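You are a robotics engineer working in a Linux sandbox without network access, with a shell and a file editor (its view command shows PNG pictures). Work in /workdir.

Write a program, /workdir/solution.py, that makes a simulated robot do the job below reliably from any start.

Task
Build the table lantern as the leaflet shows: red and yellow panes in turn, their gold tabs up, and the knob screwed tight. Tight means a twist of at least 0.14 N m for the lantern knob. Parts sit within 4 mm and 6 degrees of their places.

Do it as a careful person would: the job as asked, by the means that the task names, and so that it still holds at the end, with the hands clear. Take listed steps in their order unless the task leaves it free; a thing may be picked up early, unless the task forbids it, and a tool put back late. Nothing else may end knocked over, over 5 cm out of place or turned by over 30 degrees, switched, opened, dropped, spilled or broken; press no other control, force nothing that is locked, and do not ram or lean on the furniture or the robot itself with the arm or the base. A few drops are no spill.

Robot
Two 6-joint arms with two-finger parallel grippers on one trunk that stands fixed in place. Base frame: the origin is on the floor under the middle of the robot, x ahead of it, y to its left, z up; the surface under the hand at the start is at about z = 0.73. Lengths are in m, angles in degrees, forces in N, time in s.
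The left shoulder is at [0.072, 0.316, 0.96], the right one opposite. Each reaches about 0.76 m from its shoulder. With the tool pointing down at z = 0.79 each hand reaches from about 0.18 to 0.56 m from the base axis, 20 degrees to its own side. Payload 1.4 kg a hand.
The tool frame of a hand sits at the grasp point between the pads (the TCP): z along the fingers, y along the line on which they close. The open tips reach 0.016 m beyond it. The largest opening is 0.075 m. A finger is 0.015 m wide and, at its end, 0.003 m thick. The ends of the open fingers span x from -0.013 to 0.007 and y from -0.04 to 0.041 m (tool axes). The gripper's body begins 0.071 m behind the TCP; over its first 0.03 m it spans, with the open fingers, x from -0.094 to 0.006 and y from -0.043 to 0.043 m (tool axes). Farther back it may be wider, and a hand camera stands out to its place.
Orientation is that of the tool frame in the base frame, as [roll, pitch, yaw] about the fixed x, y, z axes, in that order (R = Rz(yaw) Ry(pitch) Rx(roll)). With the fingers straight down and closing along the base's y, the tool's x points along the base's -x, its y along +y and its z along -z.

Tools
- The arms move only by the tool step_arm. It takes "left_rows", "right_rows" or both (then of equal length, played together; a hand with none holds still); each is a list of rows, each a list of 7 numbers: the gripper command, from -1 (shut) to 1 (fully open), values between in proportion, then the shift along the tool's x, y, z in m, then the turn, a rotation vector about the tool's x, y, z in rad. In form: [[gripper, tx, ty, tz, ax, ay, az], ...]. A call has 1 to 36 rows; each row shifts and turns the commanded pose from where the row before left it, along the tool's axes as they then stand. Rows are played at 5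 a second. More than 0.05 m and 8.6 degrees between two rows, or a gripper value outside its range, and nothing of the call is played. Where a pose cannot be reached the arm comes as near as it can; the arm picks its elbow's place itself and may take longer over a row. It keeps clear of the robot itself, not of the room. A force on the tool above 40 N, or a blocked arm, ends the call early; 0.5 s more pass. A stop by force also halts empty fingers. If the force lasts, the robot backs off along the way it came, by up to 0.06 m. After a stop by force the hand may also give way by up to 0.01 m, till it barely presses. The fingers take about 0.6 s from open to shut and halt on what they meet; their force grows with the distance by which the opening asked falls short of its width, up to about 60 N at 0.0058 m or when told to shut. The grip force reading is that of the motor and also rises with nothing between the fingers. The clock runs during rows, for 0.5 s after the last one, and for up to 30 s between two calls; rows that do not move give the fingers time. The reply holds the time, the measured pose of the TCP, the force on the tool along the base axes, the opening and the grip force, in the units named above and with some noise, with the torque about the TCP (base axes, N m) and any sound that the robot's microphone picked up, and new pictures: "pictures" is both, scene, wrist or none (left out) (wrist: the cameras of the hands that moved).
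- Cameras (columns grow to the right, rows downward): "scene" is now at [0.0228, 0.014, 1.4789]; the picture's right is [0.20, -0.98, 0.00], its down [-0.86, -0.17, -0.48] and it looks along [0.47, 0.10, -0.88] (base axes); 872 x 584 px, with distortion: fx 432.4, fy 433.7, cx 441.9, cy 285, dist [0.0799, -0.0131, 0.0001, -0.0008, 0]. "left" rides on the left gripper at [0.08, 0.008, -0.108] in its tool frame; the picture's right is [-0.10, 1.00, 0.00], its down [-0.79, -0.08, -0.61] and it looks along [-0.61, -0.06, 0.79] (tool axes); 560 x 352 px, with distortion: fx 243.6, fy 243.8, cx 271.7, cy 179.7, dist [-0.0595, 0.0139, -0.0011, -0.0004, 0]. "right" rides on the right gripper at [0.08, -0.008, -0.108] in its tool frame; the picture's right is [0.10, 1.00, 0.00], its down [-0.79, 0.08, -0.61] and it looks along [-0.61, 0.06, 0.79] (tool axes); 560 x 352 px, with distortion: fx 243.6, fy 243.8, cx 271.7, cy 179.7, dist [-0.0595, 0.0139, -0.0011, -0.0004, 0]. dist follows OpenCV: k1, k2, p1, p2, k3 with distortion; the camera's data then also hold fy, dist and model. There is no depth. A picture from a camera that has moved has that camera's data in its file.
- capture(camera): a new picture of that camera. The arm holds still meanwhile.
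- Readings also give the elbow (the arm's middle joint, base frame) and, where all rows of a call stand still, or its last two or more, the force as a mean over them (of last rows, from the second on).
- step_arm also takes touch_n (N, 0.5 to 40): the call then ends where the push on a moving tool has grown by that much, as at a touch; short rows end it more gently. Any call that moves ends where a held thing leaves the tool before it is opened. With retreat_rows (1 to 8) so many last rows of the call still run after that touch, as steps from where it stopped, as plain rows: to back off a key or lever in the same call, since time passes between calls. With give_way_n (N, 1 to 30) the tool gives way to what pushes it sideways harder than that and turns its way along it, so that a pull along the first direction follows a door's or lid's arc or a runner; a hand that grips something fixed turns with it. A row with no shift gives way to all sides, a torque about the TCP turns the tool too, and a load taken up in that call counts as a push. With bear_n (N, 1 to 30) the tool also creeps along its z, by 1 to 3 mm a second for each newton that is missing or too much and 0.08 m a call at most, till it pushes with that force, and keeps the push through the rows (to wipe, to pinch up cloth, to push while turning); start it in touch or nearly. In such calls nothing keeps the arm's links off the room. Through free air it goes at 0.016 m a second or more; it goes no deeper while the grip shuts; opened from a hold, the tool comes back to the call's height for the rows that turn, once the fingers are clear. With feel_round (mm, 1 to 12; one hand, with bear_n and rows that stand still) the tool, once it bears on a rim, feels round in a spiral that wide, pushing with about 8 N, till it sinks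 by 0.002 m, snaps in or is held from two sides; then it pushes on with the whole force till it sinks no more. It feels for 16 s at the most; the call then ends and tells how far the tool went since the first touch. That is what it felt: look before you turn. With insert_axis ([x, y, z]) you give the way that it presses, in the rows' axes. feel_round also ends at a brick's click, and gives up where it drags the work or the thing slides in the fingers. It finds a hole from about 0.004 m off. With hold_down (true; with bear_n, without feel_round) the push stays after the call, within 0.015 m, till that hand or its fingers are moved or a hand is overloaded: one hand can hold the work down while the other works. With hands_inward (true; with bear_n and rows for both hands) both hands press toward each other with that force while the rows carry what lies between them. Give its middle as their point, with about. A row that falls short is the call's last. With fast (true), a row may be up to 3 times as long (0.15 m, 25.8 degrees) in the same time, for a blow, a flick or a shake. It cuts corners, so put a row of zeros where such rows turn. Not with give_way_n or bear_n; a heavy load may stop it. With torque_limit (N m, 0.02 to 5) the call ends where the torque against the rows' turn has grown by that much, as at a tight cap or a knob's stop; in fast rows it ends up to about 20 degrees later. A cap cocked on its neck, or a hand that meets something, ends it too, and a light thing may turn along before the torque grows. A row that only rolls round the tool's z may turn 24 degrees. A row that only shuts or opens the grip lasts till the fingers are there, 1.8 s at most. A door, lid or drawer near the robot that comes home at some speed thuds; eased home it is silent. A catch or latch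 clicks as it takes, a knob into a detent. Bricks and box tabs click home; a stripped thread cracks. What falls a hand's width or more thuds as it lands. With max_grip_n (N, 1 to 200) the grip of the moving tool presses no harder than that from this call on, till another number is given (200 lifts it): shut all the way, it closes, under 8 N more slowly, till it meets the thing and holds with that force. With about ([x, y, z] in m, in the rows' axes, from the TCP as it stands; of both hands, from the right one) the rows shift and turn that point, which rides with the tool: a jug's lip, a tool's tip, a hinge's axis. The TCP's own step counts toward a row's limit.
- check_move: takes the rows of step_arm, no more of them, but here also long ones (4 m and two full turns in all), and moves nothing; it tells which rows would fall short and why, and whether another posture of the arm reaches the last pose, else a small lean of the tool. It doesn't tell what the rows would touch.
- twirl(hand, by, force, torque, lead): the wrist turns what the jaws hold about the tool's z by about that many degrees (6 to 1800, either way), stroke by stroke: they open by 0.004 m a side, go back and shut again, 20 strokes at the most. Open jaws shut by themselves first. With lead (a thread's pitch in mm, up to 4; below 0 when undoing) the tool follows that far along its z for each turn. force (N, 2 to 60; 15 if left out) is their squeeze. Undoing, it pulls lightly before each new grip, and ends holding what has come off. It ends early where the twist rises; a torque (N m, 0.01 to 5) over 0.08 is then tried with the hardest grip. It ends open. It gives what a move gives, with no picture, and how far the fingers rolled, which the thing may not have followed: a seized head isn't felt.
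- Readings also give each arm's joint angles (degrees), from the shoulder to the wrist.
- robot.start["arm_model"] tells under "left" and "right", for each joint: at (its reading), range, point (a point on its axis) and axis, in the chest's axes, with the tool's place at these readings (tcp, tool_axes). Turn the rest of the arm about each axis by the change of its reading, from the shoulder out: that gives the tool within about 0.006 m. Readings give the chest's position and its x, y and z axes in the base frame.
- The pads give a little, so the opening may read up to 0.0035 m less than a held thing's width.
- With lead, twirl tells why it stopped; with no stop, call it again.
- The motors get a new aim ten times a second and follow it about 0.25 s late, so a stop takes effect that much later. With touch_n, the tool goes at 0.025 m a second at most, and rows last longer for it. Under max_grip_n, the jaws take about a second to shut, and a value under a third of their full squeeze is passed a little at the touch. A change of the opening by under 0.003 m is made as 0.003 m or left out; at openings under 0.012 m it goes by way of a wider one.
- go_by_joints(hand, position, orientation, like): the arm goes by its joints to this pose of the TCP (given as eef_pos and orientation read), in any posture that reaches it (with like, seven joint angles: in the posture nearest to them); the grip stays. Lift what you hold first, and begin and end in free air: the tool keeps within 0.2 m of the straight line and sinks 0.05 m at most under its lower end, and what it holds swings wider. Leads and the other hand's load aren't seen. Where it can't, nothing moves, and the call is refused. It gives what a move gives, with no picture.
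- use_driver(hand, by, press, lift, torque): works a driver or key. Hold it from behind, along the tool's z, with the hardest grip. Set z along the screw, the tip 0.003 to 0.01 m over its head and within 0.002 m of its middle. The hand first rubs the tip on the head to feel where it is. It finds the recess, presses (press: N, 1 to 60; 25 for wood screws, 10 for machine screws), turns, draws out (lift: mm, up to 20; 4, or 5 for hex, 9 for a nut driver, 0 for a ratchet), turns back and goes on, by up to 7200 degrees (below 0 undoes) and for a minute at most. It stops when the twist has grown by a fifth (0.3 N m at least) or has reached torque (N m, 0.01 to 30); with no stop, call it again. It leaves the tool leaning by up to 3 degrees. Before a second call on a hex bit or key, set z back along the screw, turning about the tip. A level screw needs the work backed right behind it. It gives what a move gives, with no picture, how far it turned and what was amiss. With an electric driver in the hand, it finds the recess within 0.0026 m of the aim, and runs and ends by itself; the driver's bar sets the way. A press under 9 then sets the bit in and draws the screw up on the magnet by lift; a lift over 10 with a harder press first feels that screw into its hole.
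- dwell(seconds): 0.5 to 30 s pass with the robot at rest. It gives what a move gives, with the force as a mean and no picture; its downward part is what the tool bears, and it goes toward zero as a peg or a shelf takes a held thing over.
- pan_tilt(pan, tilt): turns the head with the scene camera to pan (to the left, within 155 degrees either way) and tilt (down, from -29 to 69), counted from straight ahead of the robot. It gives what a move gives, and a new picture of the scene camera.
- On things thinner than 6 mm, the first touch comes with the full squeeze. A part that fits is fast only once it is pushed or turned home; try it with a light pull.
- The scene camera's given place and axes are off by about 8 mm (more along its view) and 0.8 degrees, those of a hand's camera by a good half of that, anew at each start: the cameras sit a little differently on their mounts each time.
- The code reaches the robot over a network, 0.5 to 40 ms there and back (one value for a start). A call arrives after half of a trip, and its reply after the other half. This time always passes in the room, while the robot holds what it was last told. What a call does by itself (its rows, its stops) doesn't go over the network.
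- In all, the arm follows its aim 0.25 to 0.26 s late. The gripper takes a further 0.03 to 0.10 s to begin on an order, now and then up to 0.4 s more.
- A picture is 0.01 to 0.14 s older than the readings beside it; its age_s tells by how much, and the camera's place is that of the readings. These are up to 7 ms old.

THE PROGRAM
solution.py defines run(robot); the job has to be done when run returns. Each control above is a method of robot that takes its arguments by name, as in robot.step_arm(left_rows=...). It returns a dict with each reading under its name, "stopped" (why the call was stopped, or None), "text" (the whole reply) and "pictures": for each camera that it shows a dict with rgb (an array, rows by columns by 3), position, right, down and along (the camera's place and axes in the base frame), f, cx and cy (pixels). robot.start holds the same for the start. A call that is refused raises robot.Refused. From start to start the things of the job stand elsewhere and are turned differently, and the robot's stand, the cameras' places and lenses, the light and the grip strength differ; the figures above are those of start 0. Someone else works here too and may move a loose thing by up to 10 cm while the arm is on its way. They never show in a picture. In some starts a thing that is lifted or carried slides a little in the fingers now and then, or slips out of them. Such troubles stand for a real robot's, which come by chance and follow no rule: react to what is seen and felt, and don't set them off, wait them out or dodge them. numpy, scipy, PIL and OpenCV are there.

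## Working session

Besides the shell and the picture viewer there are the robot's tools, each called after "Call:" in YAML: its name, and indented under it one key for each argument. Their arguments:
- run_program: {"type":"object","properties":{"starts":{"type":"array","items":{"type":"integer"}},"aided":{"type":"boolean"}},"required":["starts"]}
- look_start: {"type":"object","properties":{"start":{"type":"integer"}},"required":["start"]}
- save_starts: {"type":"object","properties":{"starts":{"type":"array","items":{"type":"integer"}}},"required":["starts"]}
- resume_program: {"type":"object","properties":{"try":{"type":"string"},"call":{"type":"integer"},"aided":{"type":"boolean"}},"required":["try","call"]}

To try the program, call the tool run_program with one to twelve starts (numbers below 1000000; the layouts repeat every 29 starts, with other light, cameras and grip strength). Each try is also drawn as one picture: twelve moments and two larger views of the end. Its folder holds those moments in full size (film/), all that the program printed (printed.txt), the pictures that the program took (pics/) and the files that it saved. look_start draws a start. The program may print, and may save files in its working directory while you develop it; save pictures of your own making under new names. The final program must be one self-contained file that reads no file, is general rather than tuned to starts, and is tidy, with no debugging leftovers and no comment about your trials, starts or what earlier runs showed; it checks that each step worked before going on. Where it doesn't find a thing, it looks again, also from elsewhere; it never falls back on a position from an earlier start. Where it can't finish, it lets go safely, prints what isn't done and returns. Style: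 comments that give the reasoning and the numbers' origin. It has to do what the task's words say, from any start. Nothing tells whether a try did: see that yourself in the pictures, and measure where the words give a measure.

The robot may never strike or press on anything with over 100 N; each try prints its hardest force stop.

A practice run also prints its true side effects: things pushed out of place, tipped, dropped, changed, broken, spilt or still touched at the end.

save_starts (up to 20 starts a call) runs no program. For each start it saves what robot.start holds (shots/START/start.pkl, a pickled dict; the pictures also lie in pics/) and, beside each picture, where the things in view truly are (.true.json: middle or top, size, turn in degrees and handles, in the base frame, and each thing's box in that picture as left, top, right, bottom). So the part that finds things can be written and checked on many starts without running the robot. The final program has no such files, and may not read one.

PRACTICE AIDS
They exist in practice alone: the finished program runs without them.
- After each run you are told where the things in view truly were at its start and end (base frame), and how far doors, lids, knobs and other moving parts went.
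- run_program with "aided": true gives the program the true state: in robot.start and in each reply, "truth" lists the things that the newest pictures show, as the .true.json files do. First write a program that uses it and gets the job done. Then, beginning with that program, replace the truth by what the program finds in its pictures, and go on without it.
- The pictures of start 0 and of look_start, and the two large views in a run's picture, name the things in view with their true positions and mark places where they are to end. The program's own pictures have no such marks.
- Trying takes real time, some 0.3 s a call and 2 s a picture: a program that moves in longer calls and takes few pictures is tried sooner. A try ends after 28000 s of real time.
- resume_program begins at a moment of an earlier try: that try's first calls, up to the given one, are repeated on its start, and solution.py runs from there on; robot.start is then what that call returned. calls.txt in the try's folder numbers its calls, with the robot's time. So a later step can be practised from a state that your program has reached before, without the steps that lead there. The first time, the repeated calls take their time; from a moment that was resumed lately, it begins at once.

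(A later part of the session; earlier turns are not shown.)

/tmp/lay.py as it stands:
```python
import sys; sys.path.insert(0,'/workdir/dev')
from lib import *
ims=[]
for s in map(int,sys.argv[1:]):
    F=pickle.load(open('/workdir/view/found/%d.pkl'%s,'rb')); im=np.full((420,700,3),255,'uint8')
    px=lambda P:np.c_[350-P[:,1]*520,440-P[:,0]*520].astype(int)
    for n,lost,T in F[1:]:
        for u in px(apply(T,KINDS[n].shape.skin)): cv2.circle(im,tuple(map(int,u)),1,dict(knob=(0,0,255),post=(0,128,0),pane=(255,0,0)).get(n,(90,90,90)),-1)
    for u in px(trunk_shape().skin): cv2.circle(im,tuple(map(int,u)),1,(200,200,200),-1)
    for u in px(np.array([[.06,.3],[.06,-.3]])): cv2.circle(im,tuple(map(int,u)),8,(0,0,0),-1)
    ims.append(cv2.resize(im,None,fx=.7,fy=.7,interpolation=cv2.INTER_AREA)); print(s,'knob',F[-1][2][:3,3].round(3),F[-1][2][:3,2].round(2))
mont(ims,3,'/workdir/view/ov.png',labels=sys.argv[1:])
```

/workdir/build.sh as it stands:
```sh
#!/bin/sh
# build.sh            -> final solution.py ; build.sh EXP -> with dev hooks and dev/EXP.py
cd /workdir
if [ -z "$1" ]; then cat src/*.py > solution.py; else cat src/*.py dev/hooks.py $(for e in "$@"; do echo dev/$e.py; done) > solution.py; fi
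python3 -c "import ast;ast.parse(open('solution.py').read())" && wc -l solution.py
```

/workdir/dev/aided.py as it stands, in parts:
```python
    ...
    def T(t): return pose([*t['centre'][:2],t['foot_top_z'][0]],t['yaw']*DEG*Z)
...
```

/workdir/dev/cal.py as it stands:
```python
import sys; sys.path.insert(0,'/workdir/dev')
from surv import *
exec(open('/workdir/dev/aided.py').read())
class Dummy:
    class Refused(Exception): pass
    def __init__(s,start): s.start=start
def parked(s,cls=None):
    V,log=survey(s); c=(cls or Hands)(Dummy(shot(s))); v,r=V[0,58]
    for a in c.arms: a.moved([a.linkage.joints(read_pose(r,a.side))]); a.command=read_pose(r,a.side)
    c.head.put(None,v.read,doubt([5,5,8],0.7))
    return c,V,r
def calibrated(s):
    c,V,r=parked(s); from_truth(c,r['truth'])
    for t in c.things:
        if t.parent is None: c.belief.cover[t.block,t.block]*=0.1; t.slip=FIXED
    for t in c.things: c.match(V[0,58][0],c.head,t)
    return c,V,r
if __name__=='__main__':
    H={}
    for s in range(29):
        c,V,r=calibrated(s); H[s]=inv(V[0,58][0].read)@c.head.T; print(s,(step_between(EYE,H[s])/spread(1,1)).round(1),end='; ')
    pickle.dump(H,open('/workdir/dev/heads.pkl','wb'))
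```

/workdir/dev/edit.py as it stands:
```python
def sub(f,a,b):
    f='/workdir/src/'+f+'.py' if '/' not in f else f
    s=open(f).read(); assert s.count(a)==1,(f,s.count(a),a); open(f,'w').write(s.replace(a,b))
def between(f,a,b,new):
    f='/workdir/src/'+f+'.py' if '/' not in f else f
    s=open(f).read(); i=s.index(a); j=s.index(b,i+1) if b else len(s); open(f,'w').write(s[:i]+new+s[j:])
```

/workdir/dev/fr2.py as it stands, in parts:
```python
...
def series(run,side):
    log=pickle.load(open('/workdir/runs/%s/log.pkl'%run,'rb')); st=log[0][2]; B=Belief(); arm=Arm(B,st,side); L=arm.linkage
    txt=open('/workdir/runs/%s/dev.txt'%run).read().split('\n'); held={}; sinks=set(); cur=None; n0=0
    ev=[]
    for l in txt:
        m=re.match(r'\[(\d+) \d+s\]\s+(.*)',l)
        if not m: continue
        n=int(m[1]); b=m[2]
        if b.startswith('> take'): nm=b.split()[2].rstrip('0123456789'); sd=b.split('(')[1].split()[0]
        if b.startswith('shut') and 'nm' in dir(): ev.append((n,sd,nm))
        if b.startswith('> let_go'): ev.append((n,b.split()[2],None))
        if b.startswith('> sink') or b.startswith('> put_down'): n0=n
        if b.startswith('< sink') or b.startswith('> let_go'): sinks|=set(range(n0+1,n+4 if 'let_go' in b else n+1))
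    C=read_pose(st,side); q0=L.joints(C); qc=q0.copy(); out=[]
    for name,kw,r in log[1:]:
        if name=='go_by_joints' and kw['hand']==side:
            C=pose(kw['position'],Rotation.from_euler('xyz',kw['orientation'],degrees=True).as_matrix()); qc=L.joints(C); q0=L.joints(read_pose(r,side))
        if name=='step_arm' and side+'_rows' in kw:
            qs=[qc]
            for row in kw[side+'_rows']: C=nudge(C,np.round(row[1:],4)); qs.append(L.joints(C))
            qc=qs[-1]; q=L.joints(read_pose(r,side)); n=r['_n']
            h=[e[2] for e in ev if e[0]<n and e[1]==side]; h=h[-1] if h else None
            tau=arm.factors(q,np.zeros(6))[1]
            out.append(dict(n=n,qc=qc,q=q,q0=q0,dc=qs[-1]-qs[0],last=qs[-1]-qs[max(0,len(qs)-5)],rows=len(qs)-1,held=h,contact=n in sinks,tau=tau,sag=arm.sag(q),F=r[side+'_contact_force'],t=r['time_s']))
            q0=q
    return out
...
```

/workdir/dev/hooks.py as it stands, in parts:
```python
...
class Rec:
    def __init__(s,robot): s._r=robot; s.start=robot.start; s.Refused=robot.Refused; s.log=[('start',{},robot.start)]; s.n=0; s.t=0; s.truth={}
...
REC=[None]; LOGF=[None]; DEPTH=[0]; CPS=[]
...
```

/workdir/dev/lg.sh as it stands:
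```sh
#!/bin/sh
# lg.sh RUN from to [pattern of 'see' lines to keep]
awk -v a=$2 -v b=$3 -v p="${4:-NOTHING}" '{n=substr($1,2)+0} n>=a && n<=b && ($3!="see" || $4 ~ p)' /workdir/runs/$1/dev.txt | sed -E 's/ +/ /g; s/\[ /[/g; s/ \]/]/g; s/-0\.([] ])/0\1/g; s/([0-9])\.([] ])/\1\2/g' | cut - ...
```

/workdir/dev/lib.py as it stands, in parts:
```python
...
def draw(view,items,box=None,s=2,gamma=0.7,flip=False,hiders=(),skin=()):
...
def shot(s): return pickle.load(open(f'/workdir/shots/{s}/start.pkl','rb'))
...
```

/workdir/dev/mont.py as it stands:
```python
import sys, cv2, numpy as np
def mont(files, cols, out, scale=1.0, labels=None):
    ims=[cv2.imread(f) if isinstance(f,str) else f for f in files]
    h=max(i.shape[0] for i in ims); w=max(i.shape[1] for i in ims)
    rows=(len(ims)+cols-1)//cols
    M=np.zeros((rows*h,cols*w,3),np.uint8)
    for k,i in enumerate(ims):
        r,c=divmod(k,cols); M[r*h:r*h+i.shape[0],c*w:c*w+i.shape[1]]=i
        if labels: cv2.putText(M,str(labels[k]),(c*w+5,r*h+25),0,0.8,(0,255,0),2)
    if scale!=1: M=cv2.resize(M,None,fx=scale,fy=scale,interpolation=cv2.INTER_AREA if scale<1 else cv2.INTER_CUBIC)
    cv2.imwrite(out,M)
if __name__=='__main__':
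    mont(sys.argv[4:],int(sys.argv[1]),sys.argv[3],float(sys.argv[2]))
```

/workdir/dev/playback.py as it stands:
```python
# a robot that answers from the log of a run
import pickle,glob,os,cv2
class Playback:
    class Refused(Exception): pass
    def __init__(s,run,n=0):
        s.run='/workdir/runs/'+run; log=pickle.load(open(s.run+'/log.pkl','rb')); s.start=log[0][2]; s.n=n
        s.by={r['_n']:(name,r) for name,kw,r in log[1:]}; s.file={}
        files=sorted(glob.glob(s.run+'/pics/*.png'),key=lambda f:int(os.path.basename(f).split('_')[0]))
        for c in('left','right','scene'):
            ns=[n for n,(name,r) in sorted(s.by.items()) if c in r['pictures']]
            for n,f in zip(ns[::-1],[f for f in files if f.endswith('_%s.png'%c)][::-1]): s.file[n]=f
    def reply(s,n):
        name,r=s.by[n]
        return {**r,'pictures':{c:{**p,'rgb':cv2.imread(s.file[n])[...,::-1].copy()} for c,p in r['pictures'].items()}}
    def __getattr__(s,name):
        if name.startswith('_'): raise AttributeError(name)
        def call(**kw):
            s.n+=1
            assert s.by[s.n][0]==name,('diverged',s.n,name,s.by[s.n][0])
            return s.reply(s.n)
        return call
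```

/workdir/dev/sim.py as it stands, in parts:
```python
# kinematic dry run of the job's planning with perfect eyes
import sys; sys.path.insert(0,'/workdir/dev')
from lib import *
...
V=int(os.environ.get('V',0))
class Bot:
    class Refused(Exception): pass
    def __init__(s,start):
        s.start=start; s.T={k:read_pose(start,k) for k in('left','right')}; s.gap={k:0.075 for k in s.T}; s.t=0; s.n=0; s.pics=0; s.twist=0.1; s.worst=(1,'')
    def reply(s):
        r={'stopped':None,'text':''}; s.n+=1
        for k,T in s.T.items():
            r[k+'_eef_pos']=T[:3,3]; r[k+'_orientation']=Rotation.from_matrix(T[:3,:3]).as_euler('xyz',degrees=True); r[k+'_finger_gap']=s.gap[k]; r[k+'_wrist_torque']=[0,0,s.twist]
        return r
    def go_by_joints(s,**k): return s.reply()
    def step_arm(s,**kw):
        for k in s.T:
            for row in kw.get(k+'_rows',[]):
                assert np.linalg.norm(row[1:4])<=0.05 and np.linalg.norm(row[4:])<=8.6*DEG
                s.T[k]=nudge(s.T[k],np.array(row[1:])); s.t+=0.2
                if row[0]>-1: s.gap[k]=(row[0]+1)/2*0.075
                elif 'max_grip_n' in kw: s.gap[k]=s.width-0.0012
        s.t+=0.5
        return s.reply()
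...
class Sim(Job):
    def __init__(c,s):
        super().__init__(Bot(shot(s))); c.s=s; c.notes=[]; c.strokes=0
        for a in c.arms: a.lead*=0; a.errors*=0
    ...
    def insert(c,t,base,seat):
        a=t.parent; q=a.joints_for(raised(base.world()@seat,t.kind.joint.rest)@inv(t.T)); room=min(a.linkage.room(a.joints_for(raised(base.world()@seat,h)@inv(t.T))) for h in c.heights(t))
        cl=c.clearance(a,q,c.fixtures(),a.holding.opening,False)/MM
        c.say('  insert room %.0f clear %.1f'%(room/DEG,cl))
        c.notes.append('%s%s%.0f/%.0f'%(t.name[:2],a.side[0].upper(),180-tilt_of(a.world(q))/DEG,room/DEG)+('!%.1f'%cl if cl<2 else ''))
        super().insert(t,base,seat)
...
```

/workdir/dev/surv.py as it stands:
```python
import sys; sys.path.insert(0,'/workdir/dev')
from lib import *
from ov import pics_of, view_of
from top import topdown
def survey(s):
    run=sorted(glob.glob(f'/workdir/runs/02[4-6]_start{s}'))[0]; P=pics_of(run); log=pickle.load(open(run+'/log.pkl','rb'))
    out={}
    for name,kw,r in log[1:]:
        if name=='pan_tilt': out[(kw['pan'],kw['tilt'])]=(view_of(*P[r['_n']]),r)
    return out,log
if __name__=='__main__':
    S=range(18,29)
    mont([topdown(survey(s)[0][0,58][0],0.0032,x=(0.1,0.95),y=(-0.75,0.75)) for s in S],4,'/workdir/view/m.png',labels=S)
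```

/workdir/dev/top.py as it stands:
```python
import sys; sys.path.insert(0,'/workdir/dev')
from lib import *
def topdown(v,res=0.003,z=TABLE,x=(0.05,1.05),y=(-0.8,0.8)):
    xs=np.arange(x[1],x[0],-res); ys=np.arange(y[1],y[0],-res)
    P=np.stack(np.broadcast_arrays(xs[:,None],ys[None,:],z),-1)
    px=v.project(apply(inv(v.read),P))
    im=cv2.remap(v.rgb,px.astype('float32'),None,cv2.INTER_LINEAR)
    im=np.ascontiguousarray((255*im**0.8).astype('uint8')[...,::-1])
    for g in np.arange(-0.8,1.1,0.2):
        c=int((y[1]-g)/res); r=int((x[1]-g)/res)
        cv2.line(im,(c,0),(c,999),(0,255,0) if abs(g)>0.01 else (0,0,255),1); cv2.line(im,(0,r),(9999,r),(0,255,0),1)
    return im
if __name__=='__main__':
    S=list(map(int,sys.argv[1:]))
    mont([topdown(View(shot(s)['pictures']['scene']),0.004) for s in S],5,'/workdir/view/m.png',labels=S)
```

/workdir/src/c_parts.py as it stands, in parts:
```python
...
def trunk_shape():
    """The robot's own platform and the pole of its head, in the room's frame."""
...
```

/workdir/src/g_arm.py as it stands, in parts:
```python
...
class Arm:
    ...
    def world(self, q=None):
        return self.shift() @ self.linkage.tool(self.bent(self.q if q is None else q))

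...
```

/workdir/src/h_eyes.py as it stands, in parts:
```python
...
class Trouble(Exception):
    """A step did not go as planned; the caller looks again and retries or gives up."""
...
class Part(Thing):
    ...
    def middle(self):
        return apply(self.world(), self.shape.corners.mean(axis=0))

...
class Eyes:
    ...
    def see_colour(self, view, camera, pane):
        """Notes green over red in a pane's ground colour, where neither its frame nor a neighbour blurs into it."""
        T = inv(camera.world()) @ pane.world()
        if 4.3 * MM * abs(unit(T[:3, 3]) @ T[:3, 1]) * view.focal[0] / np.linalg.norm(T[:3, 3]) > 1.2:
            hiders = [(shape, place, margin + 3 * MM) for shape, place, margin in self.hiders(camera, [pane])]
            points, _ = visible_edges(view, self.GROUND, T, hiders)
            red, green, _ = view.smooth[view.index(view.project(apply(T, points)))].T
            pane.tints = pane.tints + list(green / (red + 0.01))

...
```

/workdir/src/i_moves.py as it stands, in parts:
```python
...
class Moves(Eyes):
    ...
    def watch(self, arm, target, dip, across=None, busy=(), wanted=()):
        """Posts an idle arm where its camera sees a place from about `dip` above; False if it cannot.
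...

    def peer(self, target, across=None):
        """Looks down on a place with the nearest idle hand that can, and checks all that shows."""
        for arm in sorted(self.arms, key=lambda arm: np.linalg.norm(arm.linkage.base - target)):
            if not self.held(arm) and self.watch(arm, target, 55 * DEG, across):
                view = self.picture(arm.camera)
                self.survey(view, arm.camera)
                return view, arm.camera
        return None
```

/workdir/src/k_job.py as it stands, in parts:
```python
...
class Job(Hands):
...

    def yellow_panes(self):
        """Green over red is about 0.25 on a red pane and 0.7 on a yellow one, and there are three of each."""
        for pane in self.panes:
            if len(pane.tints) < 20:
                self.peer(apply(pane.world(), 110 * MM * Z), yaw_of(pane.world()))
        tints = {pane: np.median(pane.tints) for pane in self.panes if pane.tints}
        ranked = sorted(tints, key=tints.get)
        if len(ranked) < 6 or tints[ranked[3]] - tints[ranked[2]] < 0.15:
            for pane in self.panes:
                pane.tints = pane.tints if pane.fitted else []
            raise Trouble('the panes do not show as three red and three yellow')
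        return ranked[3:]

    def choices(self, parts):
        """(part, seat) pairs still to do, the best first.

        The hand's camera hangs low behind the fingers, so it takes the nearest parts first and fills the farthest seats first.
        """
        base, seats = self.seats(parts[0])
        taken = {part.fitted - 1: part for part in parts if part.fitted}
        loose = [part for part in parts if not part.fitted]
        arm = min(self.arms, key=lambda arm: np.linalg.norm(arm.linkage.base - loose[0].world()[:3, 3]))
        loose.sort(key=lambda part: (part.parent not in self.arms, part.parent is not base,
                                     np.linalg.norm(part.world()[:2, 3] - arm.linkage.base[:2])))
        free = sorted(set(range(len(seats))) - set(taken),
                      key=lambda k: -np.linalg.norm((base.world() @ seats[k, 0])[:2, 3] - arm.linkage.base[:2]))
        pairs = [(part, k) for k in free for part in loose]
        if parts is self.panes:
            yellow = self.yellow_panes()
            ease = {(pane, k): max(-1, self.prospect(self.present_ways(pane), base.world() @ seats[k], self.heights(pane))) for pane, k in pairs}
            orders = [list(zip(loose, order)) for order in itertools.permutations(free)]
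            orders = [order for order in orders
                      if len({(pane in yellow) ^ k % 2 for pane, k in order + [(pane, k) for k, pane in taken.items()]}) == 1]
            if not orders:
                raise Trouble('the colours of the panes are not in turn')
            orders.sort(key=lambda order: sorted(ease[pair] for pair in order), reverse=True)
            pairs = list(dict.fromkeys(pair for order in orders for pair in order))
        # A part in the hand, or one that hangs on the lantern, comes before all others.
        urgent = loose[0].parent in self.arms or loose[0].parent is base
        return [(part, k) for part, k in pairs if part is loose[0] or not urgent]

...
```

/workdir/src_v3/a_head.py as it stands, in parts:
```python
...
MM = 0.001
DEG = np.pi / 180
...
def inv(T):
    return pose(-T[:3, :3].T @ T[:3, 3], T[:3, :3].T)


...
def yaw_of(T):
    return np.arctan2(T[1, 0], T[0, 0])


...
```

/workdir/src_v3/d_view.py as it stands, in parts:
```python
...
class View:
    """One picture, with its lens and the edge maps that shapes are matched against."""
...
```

View /workdir/view/ov.png

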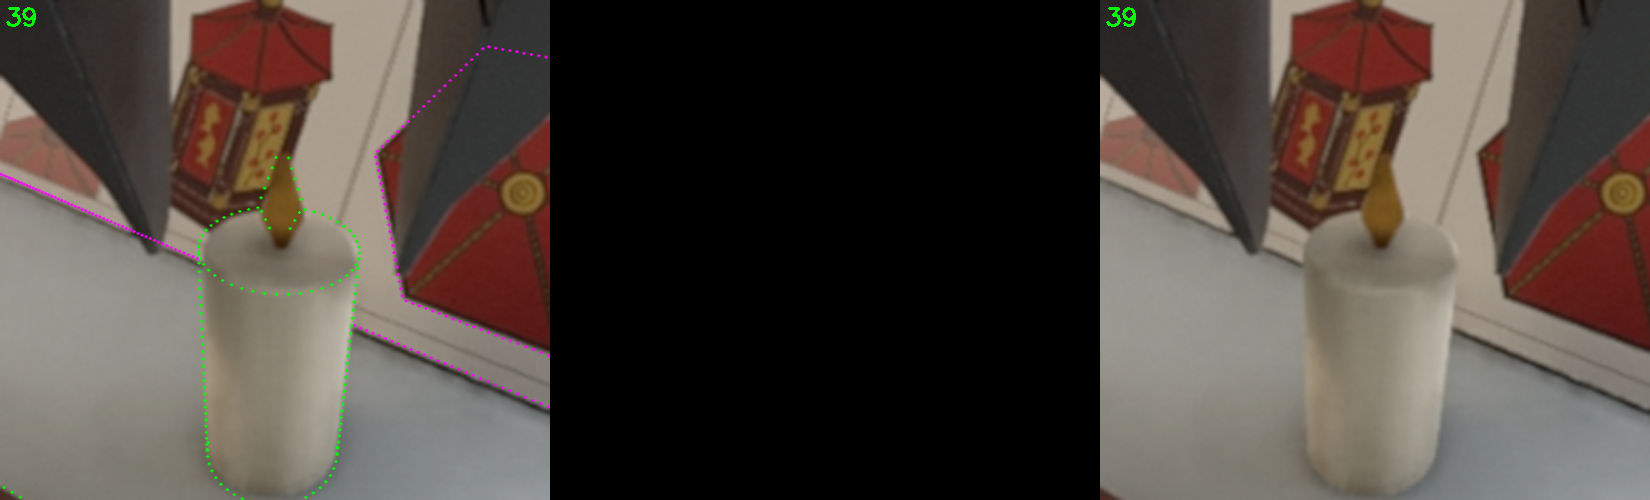

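```bash
cd /workdir; export OMP_NUM_THREADS=1; sed -i 's/in F\[1:\]:/in F[1:21]:/; s/F\[-1\]/F[20]/g' /tmp/lay.py; cp /tmp/lay.py dev/lay.py; python3 dev/lay.py 6 9 13 17 25 2
```

```text
6 knob [0. 0. 0.] [0. 0. 1.]
9 knob [ 0.337 -0.438  0.744] [ 0.36  0.93 -0.  ]
13 knob [ 0.335 -0.477  0.744] [1.   0.04 0.  ]
17 knob [ 0.209 -0.369  0.744] [-0.15  0.99 -0.  ]
25 knob [0. 0. 0.] [0. 0. 1.]
2 knob [ 0.331 -0.491  0.744] [-0.11  0.99 -0.  ]
```

View /workdir/view/ov.png

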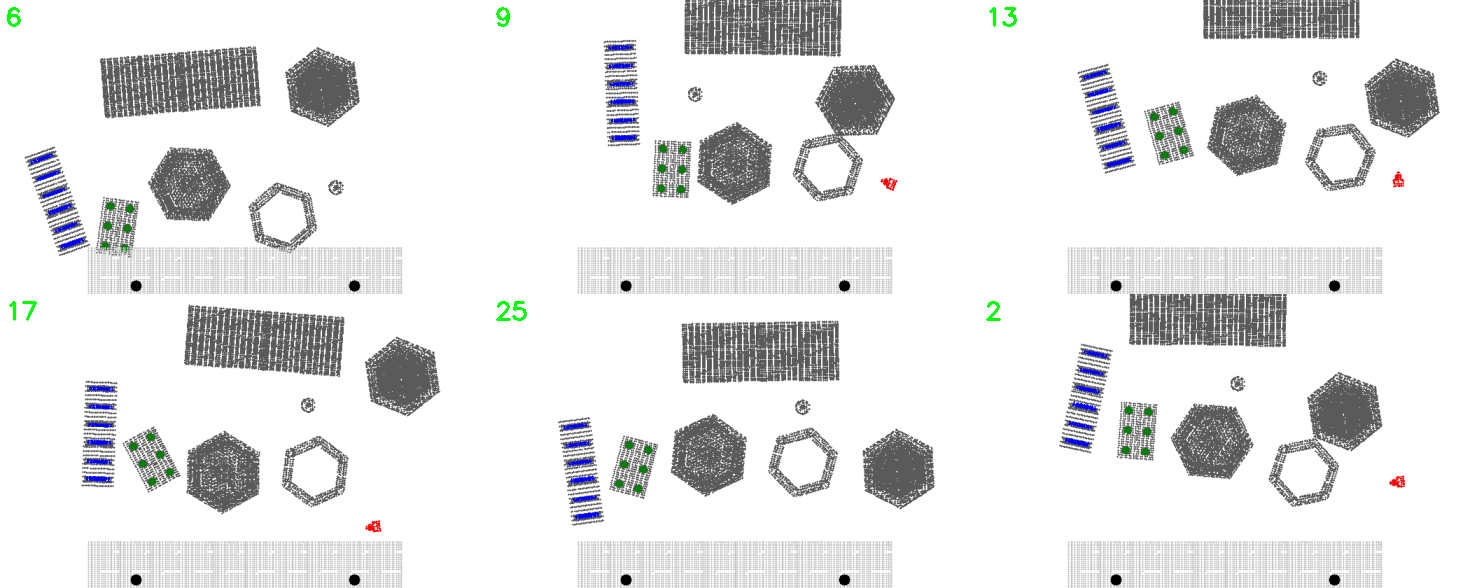

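```bash
cd /workdir; export OMP_NUM_THREADS=1 OPENBLAS_NUM_THREADS=1; python3 - <<'E'
import sys; sys.path.insert(0,'/workdir/dev')
from edit import *
f='/workdir/dev/sim.py'
sub(f,"class Bot:","""if os.environ.get('HOOKS'):
    os.makedirs('/tmp/hk',exist_ok=True); os.chdir('/tmp/hk'); exec(open('/workdir/dev/hooks.py').read()); checkpoint=lambda job:0
class Bot:""")
sub(f,"r[k+'_wrist_torque']=[0,0,s.twist]","r[k+'_wrist_torque']=[0,0,s.twist]; r[k+'_contact_force']=[0,0,0]")
sub(f,"super().__init__(Bot(shot(s)));","""b=Bot(shot(s))
        if os.environ.get('HOOKS'): REC[0]=Rec(b); REC[0].log.append(('',{},b.reply()))
        super().__init__(b);""")
E
HOOKS=1 python3 dev/sim.py 4 2>&1 | tail -3 | cut -c1-400; tail -3 /tmp/hk/dev.txt; ./build.sh few events full
```

```text
4 sim 692 cpu 62 calls 327 pics 249 foot[414 -57] conv 4.8 caR30/33 poL35/14 poL30/16 poL30/17 poL25/24 poL25/25 poL25/30 crR20/28 paL50/10 paL50/11 paL40/15 paL40/14 paL30/14 paL35/16 roR25/20 knR45/20 screwR 17
[0 0s]     line to [ 409.9  -59.9 1068.5] miss [-0.1  0.2  0.  -0.   0.  -0. ] F [0 0 0] w 0.0 gap 38.0
[0 0s]     > park right
[0 0s]     > park left
2336 solution.py
```

Call:
run_program:
  starts: [1,3,4,5]
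  aided: true

```text
start 1: the program ran to its end; ended at 614 s after 340 calls; force stops 0; side effects: none; picture: runs/029_start1/film.png
truly, at the start (base frame, m): lantern foot middle [0.413, 0.037, 0.75], turned -176.0 degrees; battery candle middle [0.532, -0.124, 0.777], turned -70.0 degrees; lantern post middle [0.364, 0.253, 0.82], turned 176.0 degrees; lantern post middle [0.419, 0.249, 0.82], turned 176.0 degrees; lantern post middle [0.474, 0.245, 0.82], turned 176.0 degrees; lantern post middle [0.36, 0.199, 0.82], turned 176.0 degrees; lantern post middle [0.415, 0.195, 0.82], turned 176.0 degrees; lantern post middle [0.47, 0.191, 0.82], turned 176.0 degrees; fish pane middle [0.391, 0.371, 0.82], turned -87.0 degrees; blossom pane middle [0.438, 0.373, 0.82], turned -87.0 degrees; fish pane middle [0.538, 0.377, 0.82], turned -87.0 degrees; blossom pane middle [0.491, 0.375, 0.82], turned -87.0 degrees; fish pane middle [0.588, 0.38, 0.82], turned -87.0 degrees; blossom pane middle [0.638, 0.382, 0.82], turned -87.0 degrees; crown frame middle [0.297, -0.201, 0.736], turned -80.0 degrees; lantern roof middle [0.525, -0.309, 0.779], turned -82.0 degrees
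truly, at the end (base frame, m): lantern foot middle [0.413, 0.037, 0.75], turned -176.0 degrees; battery candle middle [0.413, 0.038, 0.803], turned -35.0 degrees; lantern post middle [0.462, -0.033, 0.827], turned 140.0 degrees; lantern post middle [0.376, -0.04, 0.827], turned 125.0 degrees; lantern post middle [0.329, 0.03, 0.827], turned 124.0 degrees; lantern post middle [0.498, 0.044, 0.827], turned 170.0 degrees; lantern post middle [0.45, 0.114, 0.827], turned 169.0 degrees; lantern post middle [0.365, 0.107, 0.827], turned 155.0 degrees; fish pane middle [0.391, 0.371, 0.82], turned -87.0 degrees; blossom pane middle [0.438, 0.373, 0.82], turned -87.0 degrees; fish pane middle [0.538, 0.377, 0.82], turned -87.0 degrees; blossom pane middle [0.491, 0.375, 0.82], turned -87.0 degrees; fish pane middle [0.588, 0.38, 0.82], turned -87.0 degrees; blossom pane middle [0.638, 0.382, 0.82], turned -87.0 degrees; crown frame middle [0.413, 0.037, 0.891], turned 64.0 degrees; lantern roof middle [0.525, -0.309, 0.779], turned -82.0 degrees
Trouble: the panes do not show as three red and three yellow
Trouble: the panes do not show as three red and three yellow
Trouble: the panes do not show as three red and three yellow
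Trouble: the panes do not show as three red and three yellow
Trouble: the panes do not show as three red and three yellow
Giving up: a step failed five times
Not done: fit 6 x pane, fit 1 x roof, fit 1 x knob, screw the knob tight

start 3: the program ran to its end; ended at 632 s after 343 calls; force stops 0; side effects: none; picture: runs/029_start3/film.png
truly, at the start (base frame, m): lantern foot middle [0.357, 0.025, 0.75], turned -89.0 degrees; battery candle middle [0.522, -0.155, 0.777], turned 117.0 degrees; lantern post middle [0.308, 0.234, 0.82], turned -180.0 degrees; lantern post middle [0.363, 0.234, 0.82], turned -180.0 degrees; lantern post middle [0.418, 0.234, 0.82], turned -180.0 degrees; lantern post middle [0.308, 0.18, 0.82], turned -180.0 degrees; lantern post middle [0.363, 0.18, 0.82], turned -180.0 degrees; lantern post middle [0.418, 0.18, 0.82], turned -180.0 degrees; fish pane middle [0.337, 0.453, 0.82], turned -111.0 degrees; blossom pane middle [0.381, 0.436, 0.82], turned -111.0 degrees; fish pane middle [0.475, 0.4, 0.82], turned -111.0 degrees; blossom pane middle [0.43, 0.417, 0.82], turned -111.0 degrees; fish pane middle [0.521, 0.382, 0.82], turned -111.0 degrees; blossom pane middle [0.568, 0.364, 0.82], turned -111.0 degrees; crown frame middle [0.306, -0.209, 0.736], turned -84.0 degrees; lantern roof middle [0.453, -0.398, 0.779], turned -68.0 degrees
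truly, at the end (base frame, m): lantern foot middle [0.357, 0.025, 0.75], turned -89.0 degrees; battery candle middle [0.356, 0.026, 0.803], turned 147.0 degrees; lantern post middle [0.431, -0.017, 0.827], turned -149.0 degrees; lantern post middle [0.43, 0.068, 0.827], turned 151.0 degrees; lantern post middle [0.356, 0.11, 0.827], turned 152.0 degrees; lantern post middle [0.358, -0.06, 0.827], turned 91.0 degrees; lantern post middle [0.283, -0.018, 0.827], turned 136.0 degrees; lantern post middle [0.282, 0.067, 0.827], turned 137.0 degrees; fish pane middle [0.337, 0.453, 0.82], turned -111.0 degrees; blossom pane middle [0.381, 0.436, 0.82], turned -111.0 degrees; fish pane middle [0.475, 0.4, 0.82], turned -111.0 degrees; blossom pane middle [0.43, 0.417, 0.82], turned -111.0 degrees; fish pane middle [0.521, 0.382, 0.82], turned -111.0 degrees; blossom pane middle [0.568, 0.364, 0.82], turned -111.0 degrees; crown frame middle [0.356, 0.025, 0.891], turned -149.0 degrees; lantern roof middle [0.453, -0.398, 0.779], turned -68.0 degrees
Trouble: the panes do not show as three red and three yellow
Trouble: the panes do not show as three red and three yellow
Trouble: the panes do not show as three red and three yellow
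Trouble: the panes do not show as three red and three yellow
Trouble: the panes do not show as three red and three yellow
Giving up: a step failed five times
Not done: fit 6 x pane, fit 1 x roof, fit 1 x knob, screw the knob tight

start 4: the program ran to its end; ended at 578 s after 340 calls; force stops 0; side effects: none; picture: runs/029_start4/film.png
truly, at the start (base frame, m): lantern foot middle [0.422, -0.053, 0.75], turned -103.0 degrees; battery candle middle [0.608, -0.144, 0.777], turned -145.0 degrees; lantern post middle [0.441, 0.175, 0.82], turned -180.0 degrees; lantern post middle [0.496, 0.175, 0.82], turned -180.0 degrees; lantern post middle [0.551, 0.175, 0.82], turned -180.0 degrees; lantern post middle [0.441, 0.121, 0.82], turned -180.0 degrees; lantern post middle [0.496, 0.121, 0.82], turned -180.0 degrees; lantern post middle [0.551, 0.121, 0.82], turned -180.0 degrees; fish pane middle [0.275, 0.291, 0.82], turned -75.0 degrees; blossom pane middle [0.321, 0.303, 0.82], turned -75.0 degrees; fish pane middle [0.418, 0.328, 0.82], turned -75.0 degrees; blossom pane middle [0.372, 0.317, 0.82], turned -75.0 degrees; fish pane middle [0.466, 0.341, 0.82], turned -75.0 degrees; blossom pane middle [0.514, 0.353, 0.82], turned -75.0 degrees; crown frame middle [0.359, -0.342, 0.736], turned -79.0 degrees; lantern roof middle [0.595, -0.422, 0.779], turned -63.0 degrees
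truly, at the end (base frame, m): lantern foot middle [0.422, -0.053, 0.75], turned -103.0 degrees; battery candle middle [0.423, -0.052, 0.803], turned -128.0 degrees; lantern post middle [0.484, -0.111, 0.827], turned 152.0 degrees; lantern post middle [0.504, -0.029, 0.827], turned 166.0 degrees; lantern post middle [0.442, 0.03, 0.827], turned 152.0 degrees; lantern post middle [0.403, -0.136, 0.827], turned 167.0 degrees; lantern post middle [0.341, -0.077, 0.827], turned 138.0 degrees; lantern post middle [0.36, 0.006, 0.827], turned 166.0 degrees; fish pane middle [0.275, 0.291, 0.82], turned -75.0 degrees; blossom pane middle [0.321, 0.303, 0.82], turned -75.0 degrees; fish pane middle [0.418, 0.328, 0.82], turned -75.0 degrees; blossom pane middle [0.372, 0.317, 0.82], turned -75.0 degrees; fish pane middle [0.466, 0.341, 0.82], turned -75.0 degrees; blossom pane middle [0.514, 0.353, 0.82], turned -75.0 degrees; crown frame middle [0.422, -0.053, 0.891], turned -43.0 degrees; lantern roof middle [0.595, -0.422, 0.779], turned -63.0 degrees
Trouble: the panes do not show as three red and three yellow
Trouble: the panes do not show as three red and three yellow
Trouble: the panes do not show as three red and three yellow
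Trouble: the panes do not show as three red and three yellow
Trouble: the panes do not show as three red and three yellow
Giving up: a step failed five times
Not done: fit 6 x pane, fit 1 x roof, fit 1 x knob, screw the knob tight

start 5: the program ran to its end; ended at 641 s after 352 calls; force stops 0; side effects: none; picture: runs/029_start5/film.png
truly, at the start (base frame, m): lantern foot middle [0.375, 0.04, 0.75], turned -82.0 degrees; battery candle middle [0.536, -0.015, 0.777], turned -67.0 degrees; lantern post middle [0.266, 0.262, 0.82], turned 177.0 degrees; lantern post middle [0.321, 0.259, 0.82], turned 177.0 degrees; lantern post middle [0.375, 0.255, 0.82], turned 177.0 degrees; lantern post middle [0.262, 0.208, 0.82], turned 177.0 degrees; lantern post middle [0.317, 0.205, 0.82], turned 177.0 degrees; lantern post middle [0.372, 0.201, 0.82], turned 177.0 degrees; fish pane middle [0.259, 0.415, 0.82], turned -103.0 degrees; blossom pane middle [0.305, 0.405, 0.82], turned -103.0 degrees; fish pane middle [0.402, 0.382, 0.82], turned -103.0 degrees; blossom pane middle [0.356, 0.393, 0.82], turned -103.0 degrees; fish pane middle [0.451, 0.37, 0.82], turned -103.0 degrees; blossom pane middle [0.499, 0.359, 0.82], turned -103.0 degrees; crown frame middle [0.313, -0.282, 0.736], turned 111.0 degrees; lantern roof middle [0.573, -0.397, 0.779], turned 78.0 degrees
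truly, at the end (base frame, m): lantern foot middle [0.375, 0.04, 0.75], turned -82.0 degrees; battery candle middle [0.375, 0.041, 0.803], turned -45.0 degrees; lantern post middle [0.454, 0.008, 0.827], turned 82.0 degrees; lantern post middle [0.442, 0.092, 0.827], turned -172.0 degrees; lantern post middle [0.364, 0.124, 0.827], turned 143.0 degrees; lantern post middle [0.387, -0.044, 0.827], turned 83.0 degrees; lantern post middle [0.308, -0.013, 0.827], turned -170.0 degrees; lantern post middle [0.297, 0.071, 0.827], turned 143.0 degrees; fish pane middle [0.259, 0.415, 0.82], turned -103.0 degrees; blossom pane middle [0.305, 0.405, 0.82], turned -103.0 degrees; fish pane middle [0.402, 0.382, 0.82], turned -103.0 degrees; blossom pane middle [0.356, 0.393, 0.82], turned -103.0 degrees; fish pane middle [0.451, 0.37, 0.82], turned -103.0 degrees; blossom pane middle [0.499, 0.359, 0.82], turned -103.0 degrees; crown frame middle [0.375, 0.039, 0.891], turned 38.0 degrees; lantern roof middle [0.573, -0.397, 0.779], turned 78.0 degrees
Trouble: the panes do not show as three red and three yellow
Trouble: the panes do not show as three red and three yellow
Trouble: the panes do not show as three red and three yellow
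Trouble: the panes do not show as three red and three yellow
Trouble: the panes do not show as three red and three yellow
Giving up: a step failed five times
Not done: fit 6 x pane, fit 1 x roof, fit 1 x knob, screw the knob tight
```

```bash
cd /workdir; export OMP_NUM_THREADS=1 OPENBLAS_NUM_THREADS=1; python3 dev/st.py 029 | sed -E 's/<[0-9]+ add_one the panes[^>]*>//g'; n=$(grep -m1 "add_one \[pane" runs/029_start1/dev.txt | tr -d '[' | cut -d' ' -f1); echo $n; W=130 sh dev/lg.sh 029_start1 $n $((n+8)) pane | head -40
```

```text
284
[284 508s] < insert None rel [0.4 -0.2 0.3 0 0 -0.1]
[284 508s] CHECKPOINT 284 cpu 185
[284 508s] > add_one [pane0 pane1 pane2 pane3 pane4 pane5]
[285 508s] see pane0 None s#285 0.50/401 d [0 0 0 0 0 0] | est-true [-1.9 2.8 0.3]
[285 508s] see pane1 True s#285 0.61/180 d [0 0 0 0 0 0] | est-true [-1.5 2.9 0.2]
[285 508s] see pane2 True s#285 0.67/162 d [0 0 0 0 0 0] | est-true [-1.7 3.5 0]
[285 508s] > peer [389.9 373.8 853.8] -1.529
[285 508s] > watch left [389.9 373.8 853.8] 0.9599 -1.529
[286 517s] < watch True q [11 3 94 69 0 12] d 0.29
[287 517s] see pane0 True l#287 0.87/446 d [0 -0.1 0.1 0 0.1 0.1] | est-true [-1.7 2.8 0.4]
[287 517s] see pane1 True l#287 0.94/288 d [0 0 0 0 0 0] | est-true [-1.4 2.8 0.2]
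[287 517s] see pane2 True l#287 0.95/257 d [-0.1 -0.1 0.1 0 0 -0.1] | est-true [-1.7 3.3 0.1]
[287 517s] see pane3 True l#287 0.73/196 d [-0.1 -0.1 0 0 0 0] | est-true [-1.8 3.7 -0.2]
[287 517s] see pane4 True l#287 0.97/194 d [-0.1 -0.2 0 0.1 0 -0.1] | est-true [-2 2.9 -0.4]
[287 517s] see pane5 True l#287 0.81/141 d [0 0.1 0 0 0 0] | est-true [-1.6 2.7 -0.7]
[287 517s] TROUBLE in add_one the panes do not show as three red and three yellow
[287 517s] > take_stock None
[287 517s] > withdraw
[289 520s] > park right
[291 529s] > park leftTraceback (most recent call last):
  File "/workdir/dev/st.py", line 9, in <module>
    if b.startswith('> take'): w=b.split()[-1].strip('w)'); side=b.split('(')[1][0].upper()
                                                                 ~~~~~~~~~~~~^^^
IndexError: list index out of range
```

```bash
cd /workdir; export OMP_NUM_THREADS=1 OPENBLAS_NUM_THREADS=1; sed -i "s/if b.startswith('> take'): w=/if b.startswith('> take '): w=/" dev/st.py; sed -i "s/if b.startswith('> take'): nm/if b.startswith('> take '): nm/" dev/fr2.py; python3 dev/st.py 029 | sed -E 's/<[0-9]+ add_one the panes[^>]*>//g'; RAW=1 S=1.2 python3 dev/ov.py 029_start1 287 9
```

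```text
029_start1 caR@27+1 poL@61+ poL@93+1 poL@126+ poL@159+ poL@192+2 poL@229+ crR@265+      END real 835 s, cpu 220 s sim 614
029_start3 caR@27+2 poL@62+1 poL@95+ poL@129+ poL@162+1 poL@194+1 poL@227+ crR@262+      END real 862 s, cpu 232 s sim 632
029_start4 caR@27+ poL@60+1 poL@93+4 poL@128+1 poL@160+1 poL@194+2 poL@230+1 crR@266+1      END real 783 s, cpu 196 s sim 578
029_start5 caR@28+1 poL@62+1 poL@95+2 poL@128+ poL@160+1 poL@192+ poL@225+2 crR@261+1      END real 884 s, cpu 241 s sim 641
```

View /workdir/view/ov.png

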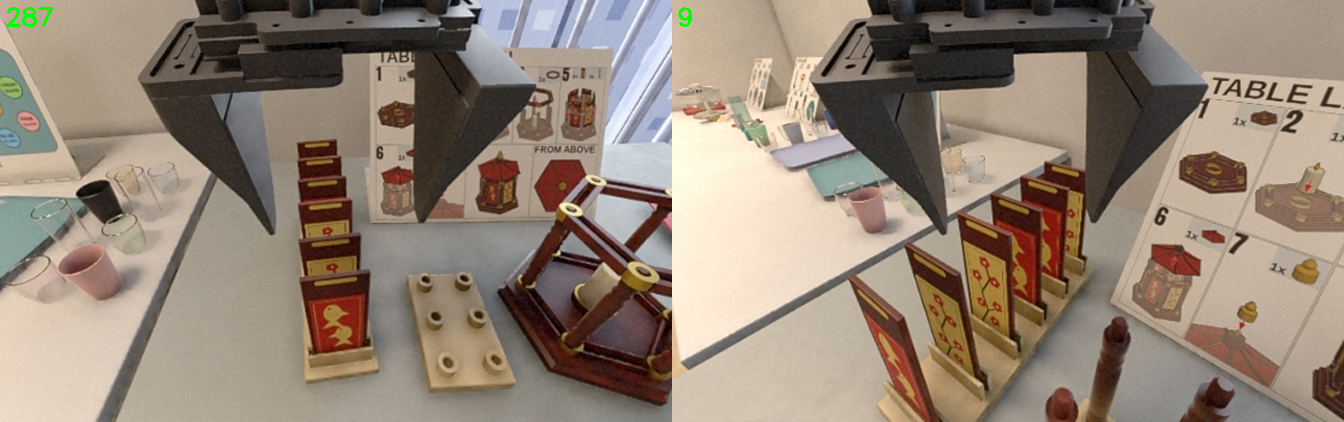

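```bash
cd /workdir; export OMP_NUM_THREADS=1 OPENBLAS_NUM_THREADS=1; cat > /tmp/ed6.py <<'E'
import sys; sys.path.insert(0,'/workdir/dev')
from edit import *
between('k_job','    def yellow_panes','    def choices','''    def yellow_panes(self):
        """Green over red is about 0.3 on a red pane and 0.7 on a yellow one, and there are three of each."""
        for slant in (45, -45, 60, -60, 30):
            tints = {pane: np.median(pane.tints) if len(pane.tints) > 10 else 0.5 for pane in self.panes}
            ranked = sorted(tints, key=tints.get)
            if tints[ranked[3]] - tints[ranked[2]] > 0.12:
                return ranked[3:]
            # In the rack, only a slanting view gets past the neighbours.
            pane = min(ranked[2:4], key=lambda pane: len(pane.tints))
            self.peer(pane.middle(), yaw_of(pane.world()) + slant * DEG)
        raise Trouble('the panes do not show as three red and three yellow')

''')
sub('h_eyes','np.linalg.norm(T[:3, 3]) > 1.2:','np.linalg.norm(T[:3, 3]) > 1:')
sub('h_eyes','(shape, place, margin + 3 * MM)','(shape, place, margin + 2 * MM)')
E
python3 /tmp/ed6.py; (python3 dev/rp.py 029_start1:25 029_start3:25 027_start0:25 027_start8:15 2>&1 | grep tints &  python3 dev/rp.py 029_start4:25 029_start5:25 027_start2:25 027_start27:25 2>&1 | grep tints; wait); cat > /tmp/t.py <<'E'
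import sys; sys.path.insert(0,'/workdir/dev')
from lib import *
from cal import parked
ims=[]
for s in (6,17,25):
    p=parked(s); v=p if isinstance(p,View) else View(p[0] if isinstance(p,tuple) else p)
    ims.append(draw(v,[],box=(100,250,872,584),s=0.9))
mont(ims,2,'/workdir/view/ov.png',labels=['6','17','25'])
E
grep -n "def parked" -A8 dev/cal.py
```

```text
  tints [(0, 0), (0, 0), (0, 0), (65, [0.19, 0.25, 0.28]), (275, [0.17, 0.19, 0.21]), (140, [0.68, 0.69, 0.7])]
  tints [(0, 0), (0, 0), (0, 0), (0, 0), (0, 0), (0, 0)]
  tints [(42, [0.73, 0.74, 0.74]), (44, [0.14, 0.18, 0.26]), (45, [0.15, 0.2, 0.23]), (55, [0.72, 0.74, 0.75]), (91, [0.71, 0.72, 0.73]), (0, 0)]
  tints [(36, [0.72, 0.73, 0.74]), (0, 0), (55, [0.22, 0.24, 0.26]), (91, [0.72, 0.74, 0.74]), (0, 0), (0, 0)]
  tints [(0, 0), (0, 0), (221, [0.68, 0.7, 0.72]), (161, [0.16, 0.19, 0.22]), (162, [0.15, 0.17, 0.2]), (148, [0.7, 0.71, 0.73])]
  tints [(0, 0), (0, 0), (0, 0), (0, 0), (0, 0), (0, 0)]
  tints [(20, [0.66, 0.68, 0.69]), (43, [0.15, 0.21, 0.29]), (44, [0.15, 0.18, 0.23]), (91, [0.69, 0.69, 0.71]), (0, 0), (0, 0)]
  tints [(0, 0), (0, 0), (0, 0), (72, [0.21, 0.23, 0.26]), (0, 0), (22, [0.72, 0.73, 0.74])]
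7:def parked(s,cls=None):
8-    V,log=survey(s); c=(cls or Hands)(Dummy(shot(s))); v,r=V[0,58]
9-    for a in c.arms: a.moved([a.linkage.joints(read_pose(r,a.side))]); a.command=read_pose(r,a.side)
10-    c.head.put(None,v.read,doubt([5,5,8],0.7))
11-    return c,V,r
12-def calibrated(s):
13-    c,V,r=parked(s); from_truth(c,r['truth'])
14-    for t in c.things:
15-        if t.parent is None: c.belief.cover[t.block,t.block]*=0.1; t.slip=FIXED
```

```bash
cd /workdir; export OMP_NUM_THREADS=1 OPENBLAS_NUM_THREADS=1; python3 - <<'E'
import sys; sys.path.insert(0,'/workdir/dev')
from edit import *
sub('i_moves','def peer(self, target, across=None):','def peer(self, target, dip=55 * DEG, across=None):')
sub('i_moves','self.watch(arm, target, 55 * DEG, across)','self.watch(arm, target, dip, across)')
sub('k_job','self.peer(pane.middle(), yaw_of','self.peer(pane.middle(), 40 * DEG, yaw_of')
E
cat > /tmp/t.py <<'E'
import sys; sys.path.insert(0,'/workdir/dev')
from lib import *
from surv import survey
ims=[]
for s in (6,17,25):
    V,log=survey(s); v,r=V[0,58]
    ims.append(draw(v,[(trunk_shape(),inv(v.read))],box=(60,270,832,584),s=0.9,skin=[(trunk_shape(),inv(v.read))] if s==17 else []))
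    print(s,[(t['name'],t['centre'],t['yaw']) for n,k,rr in log for t in rr.get('truth',[]) if 'knob' in t['name']][:1])
mont(ims,2,'/workdir/view/ov.png',labels=['6','17','25'])
E
python3 /tmp/t.py
```

```text
6 [('lantern knob', [0.188, 0.057, 0.744], 114.0)]
17 []
25 []
```

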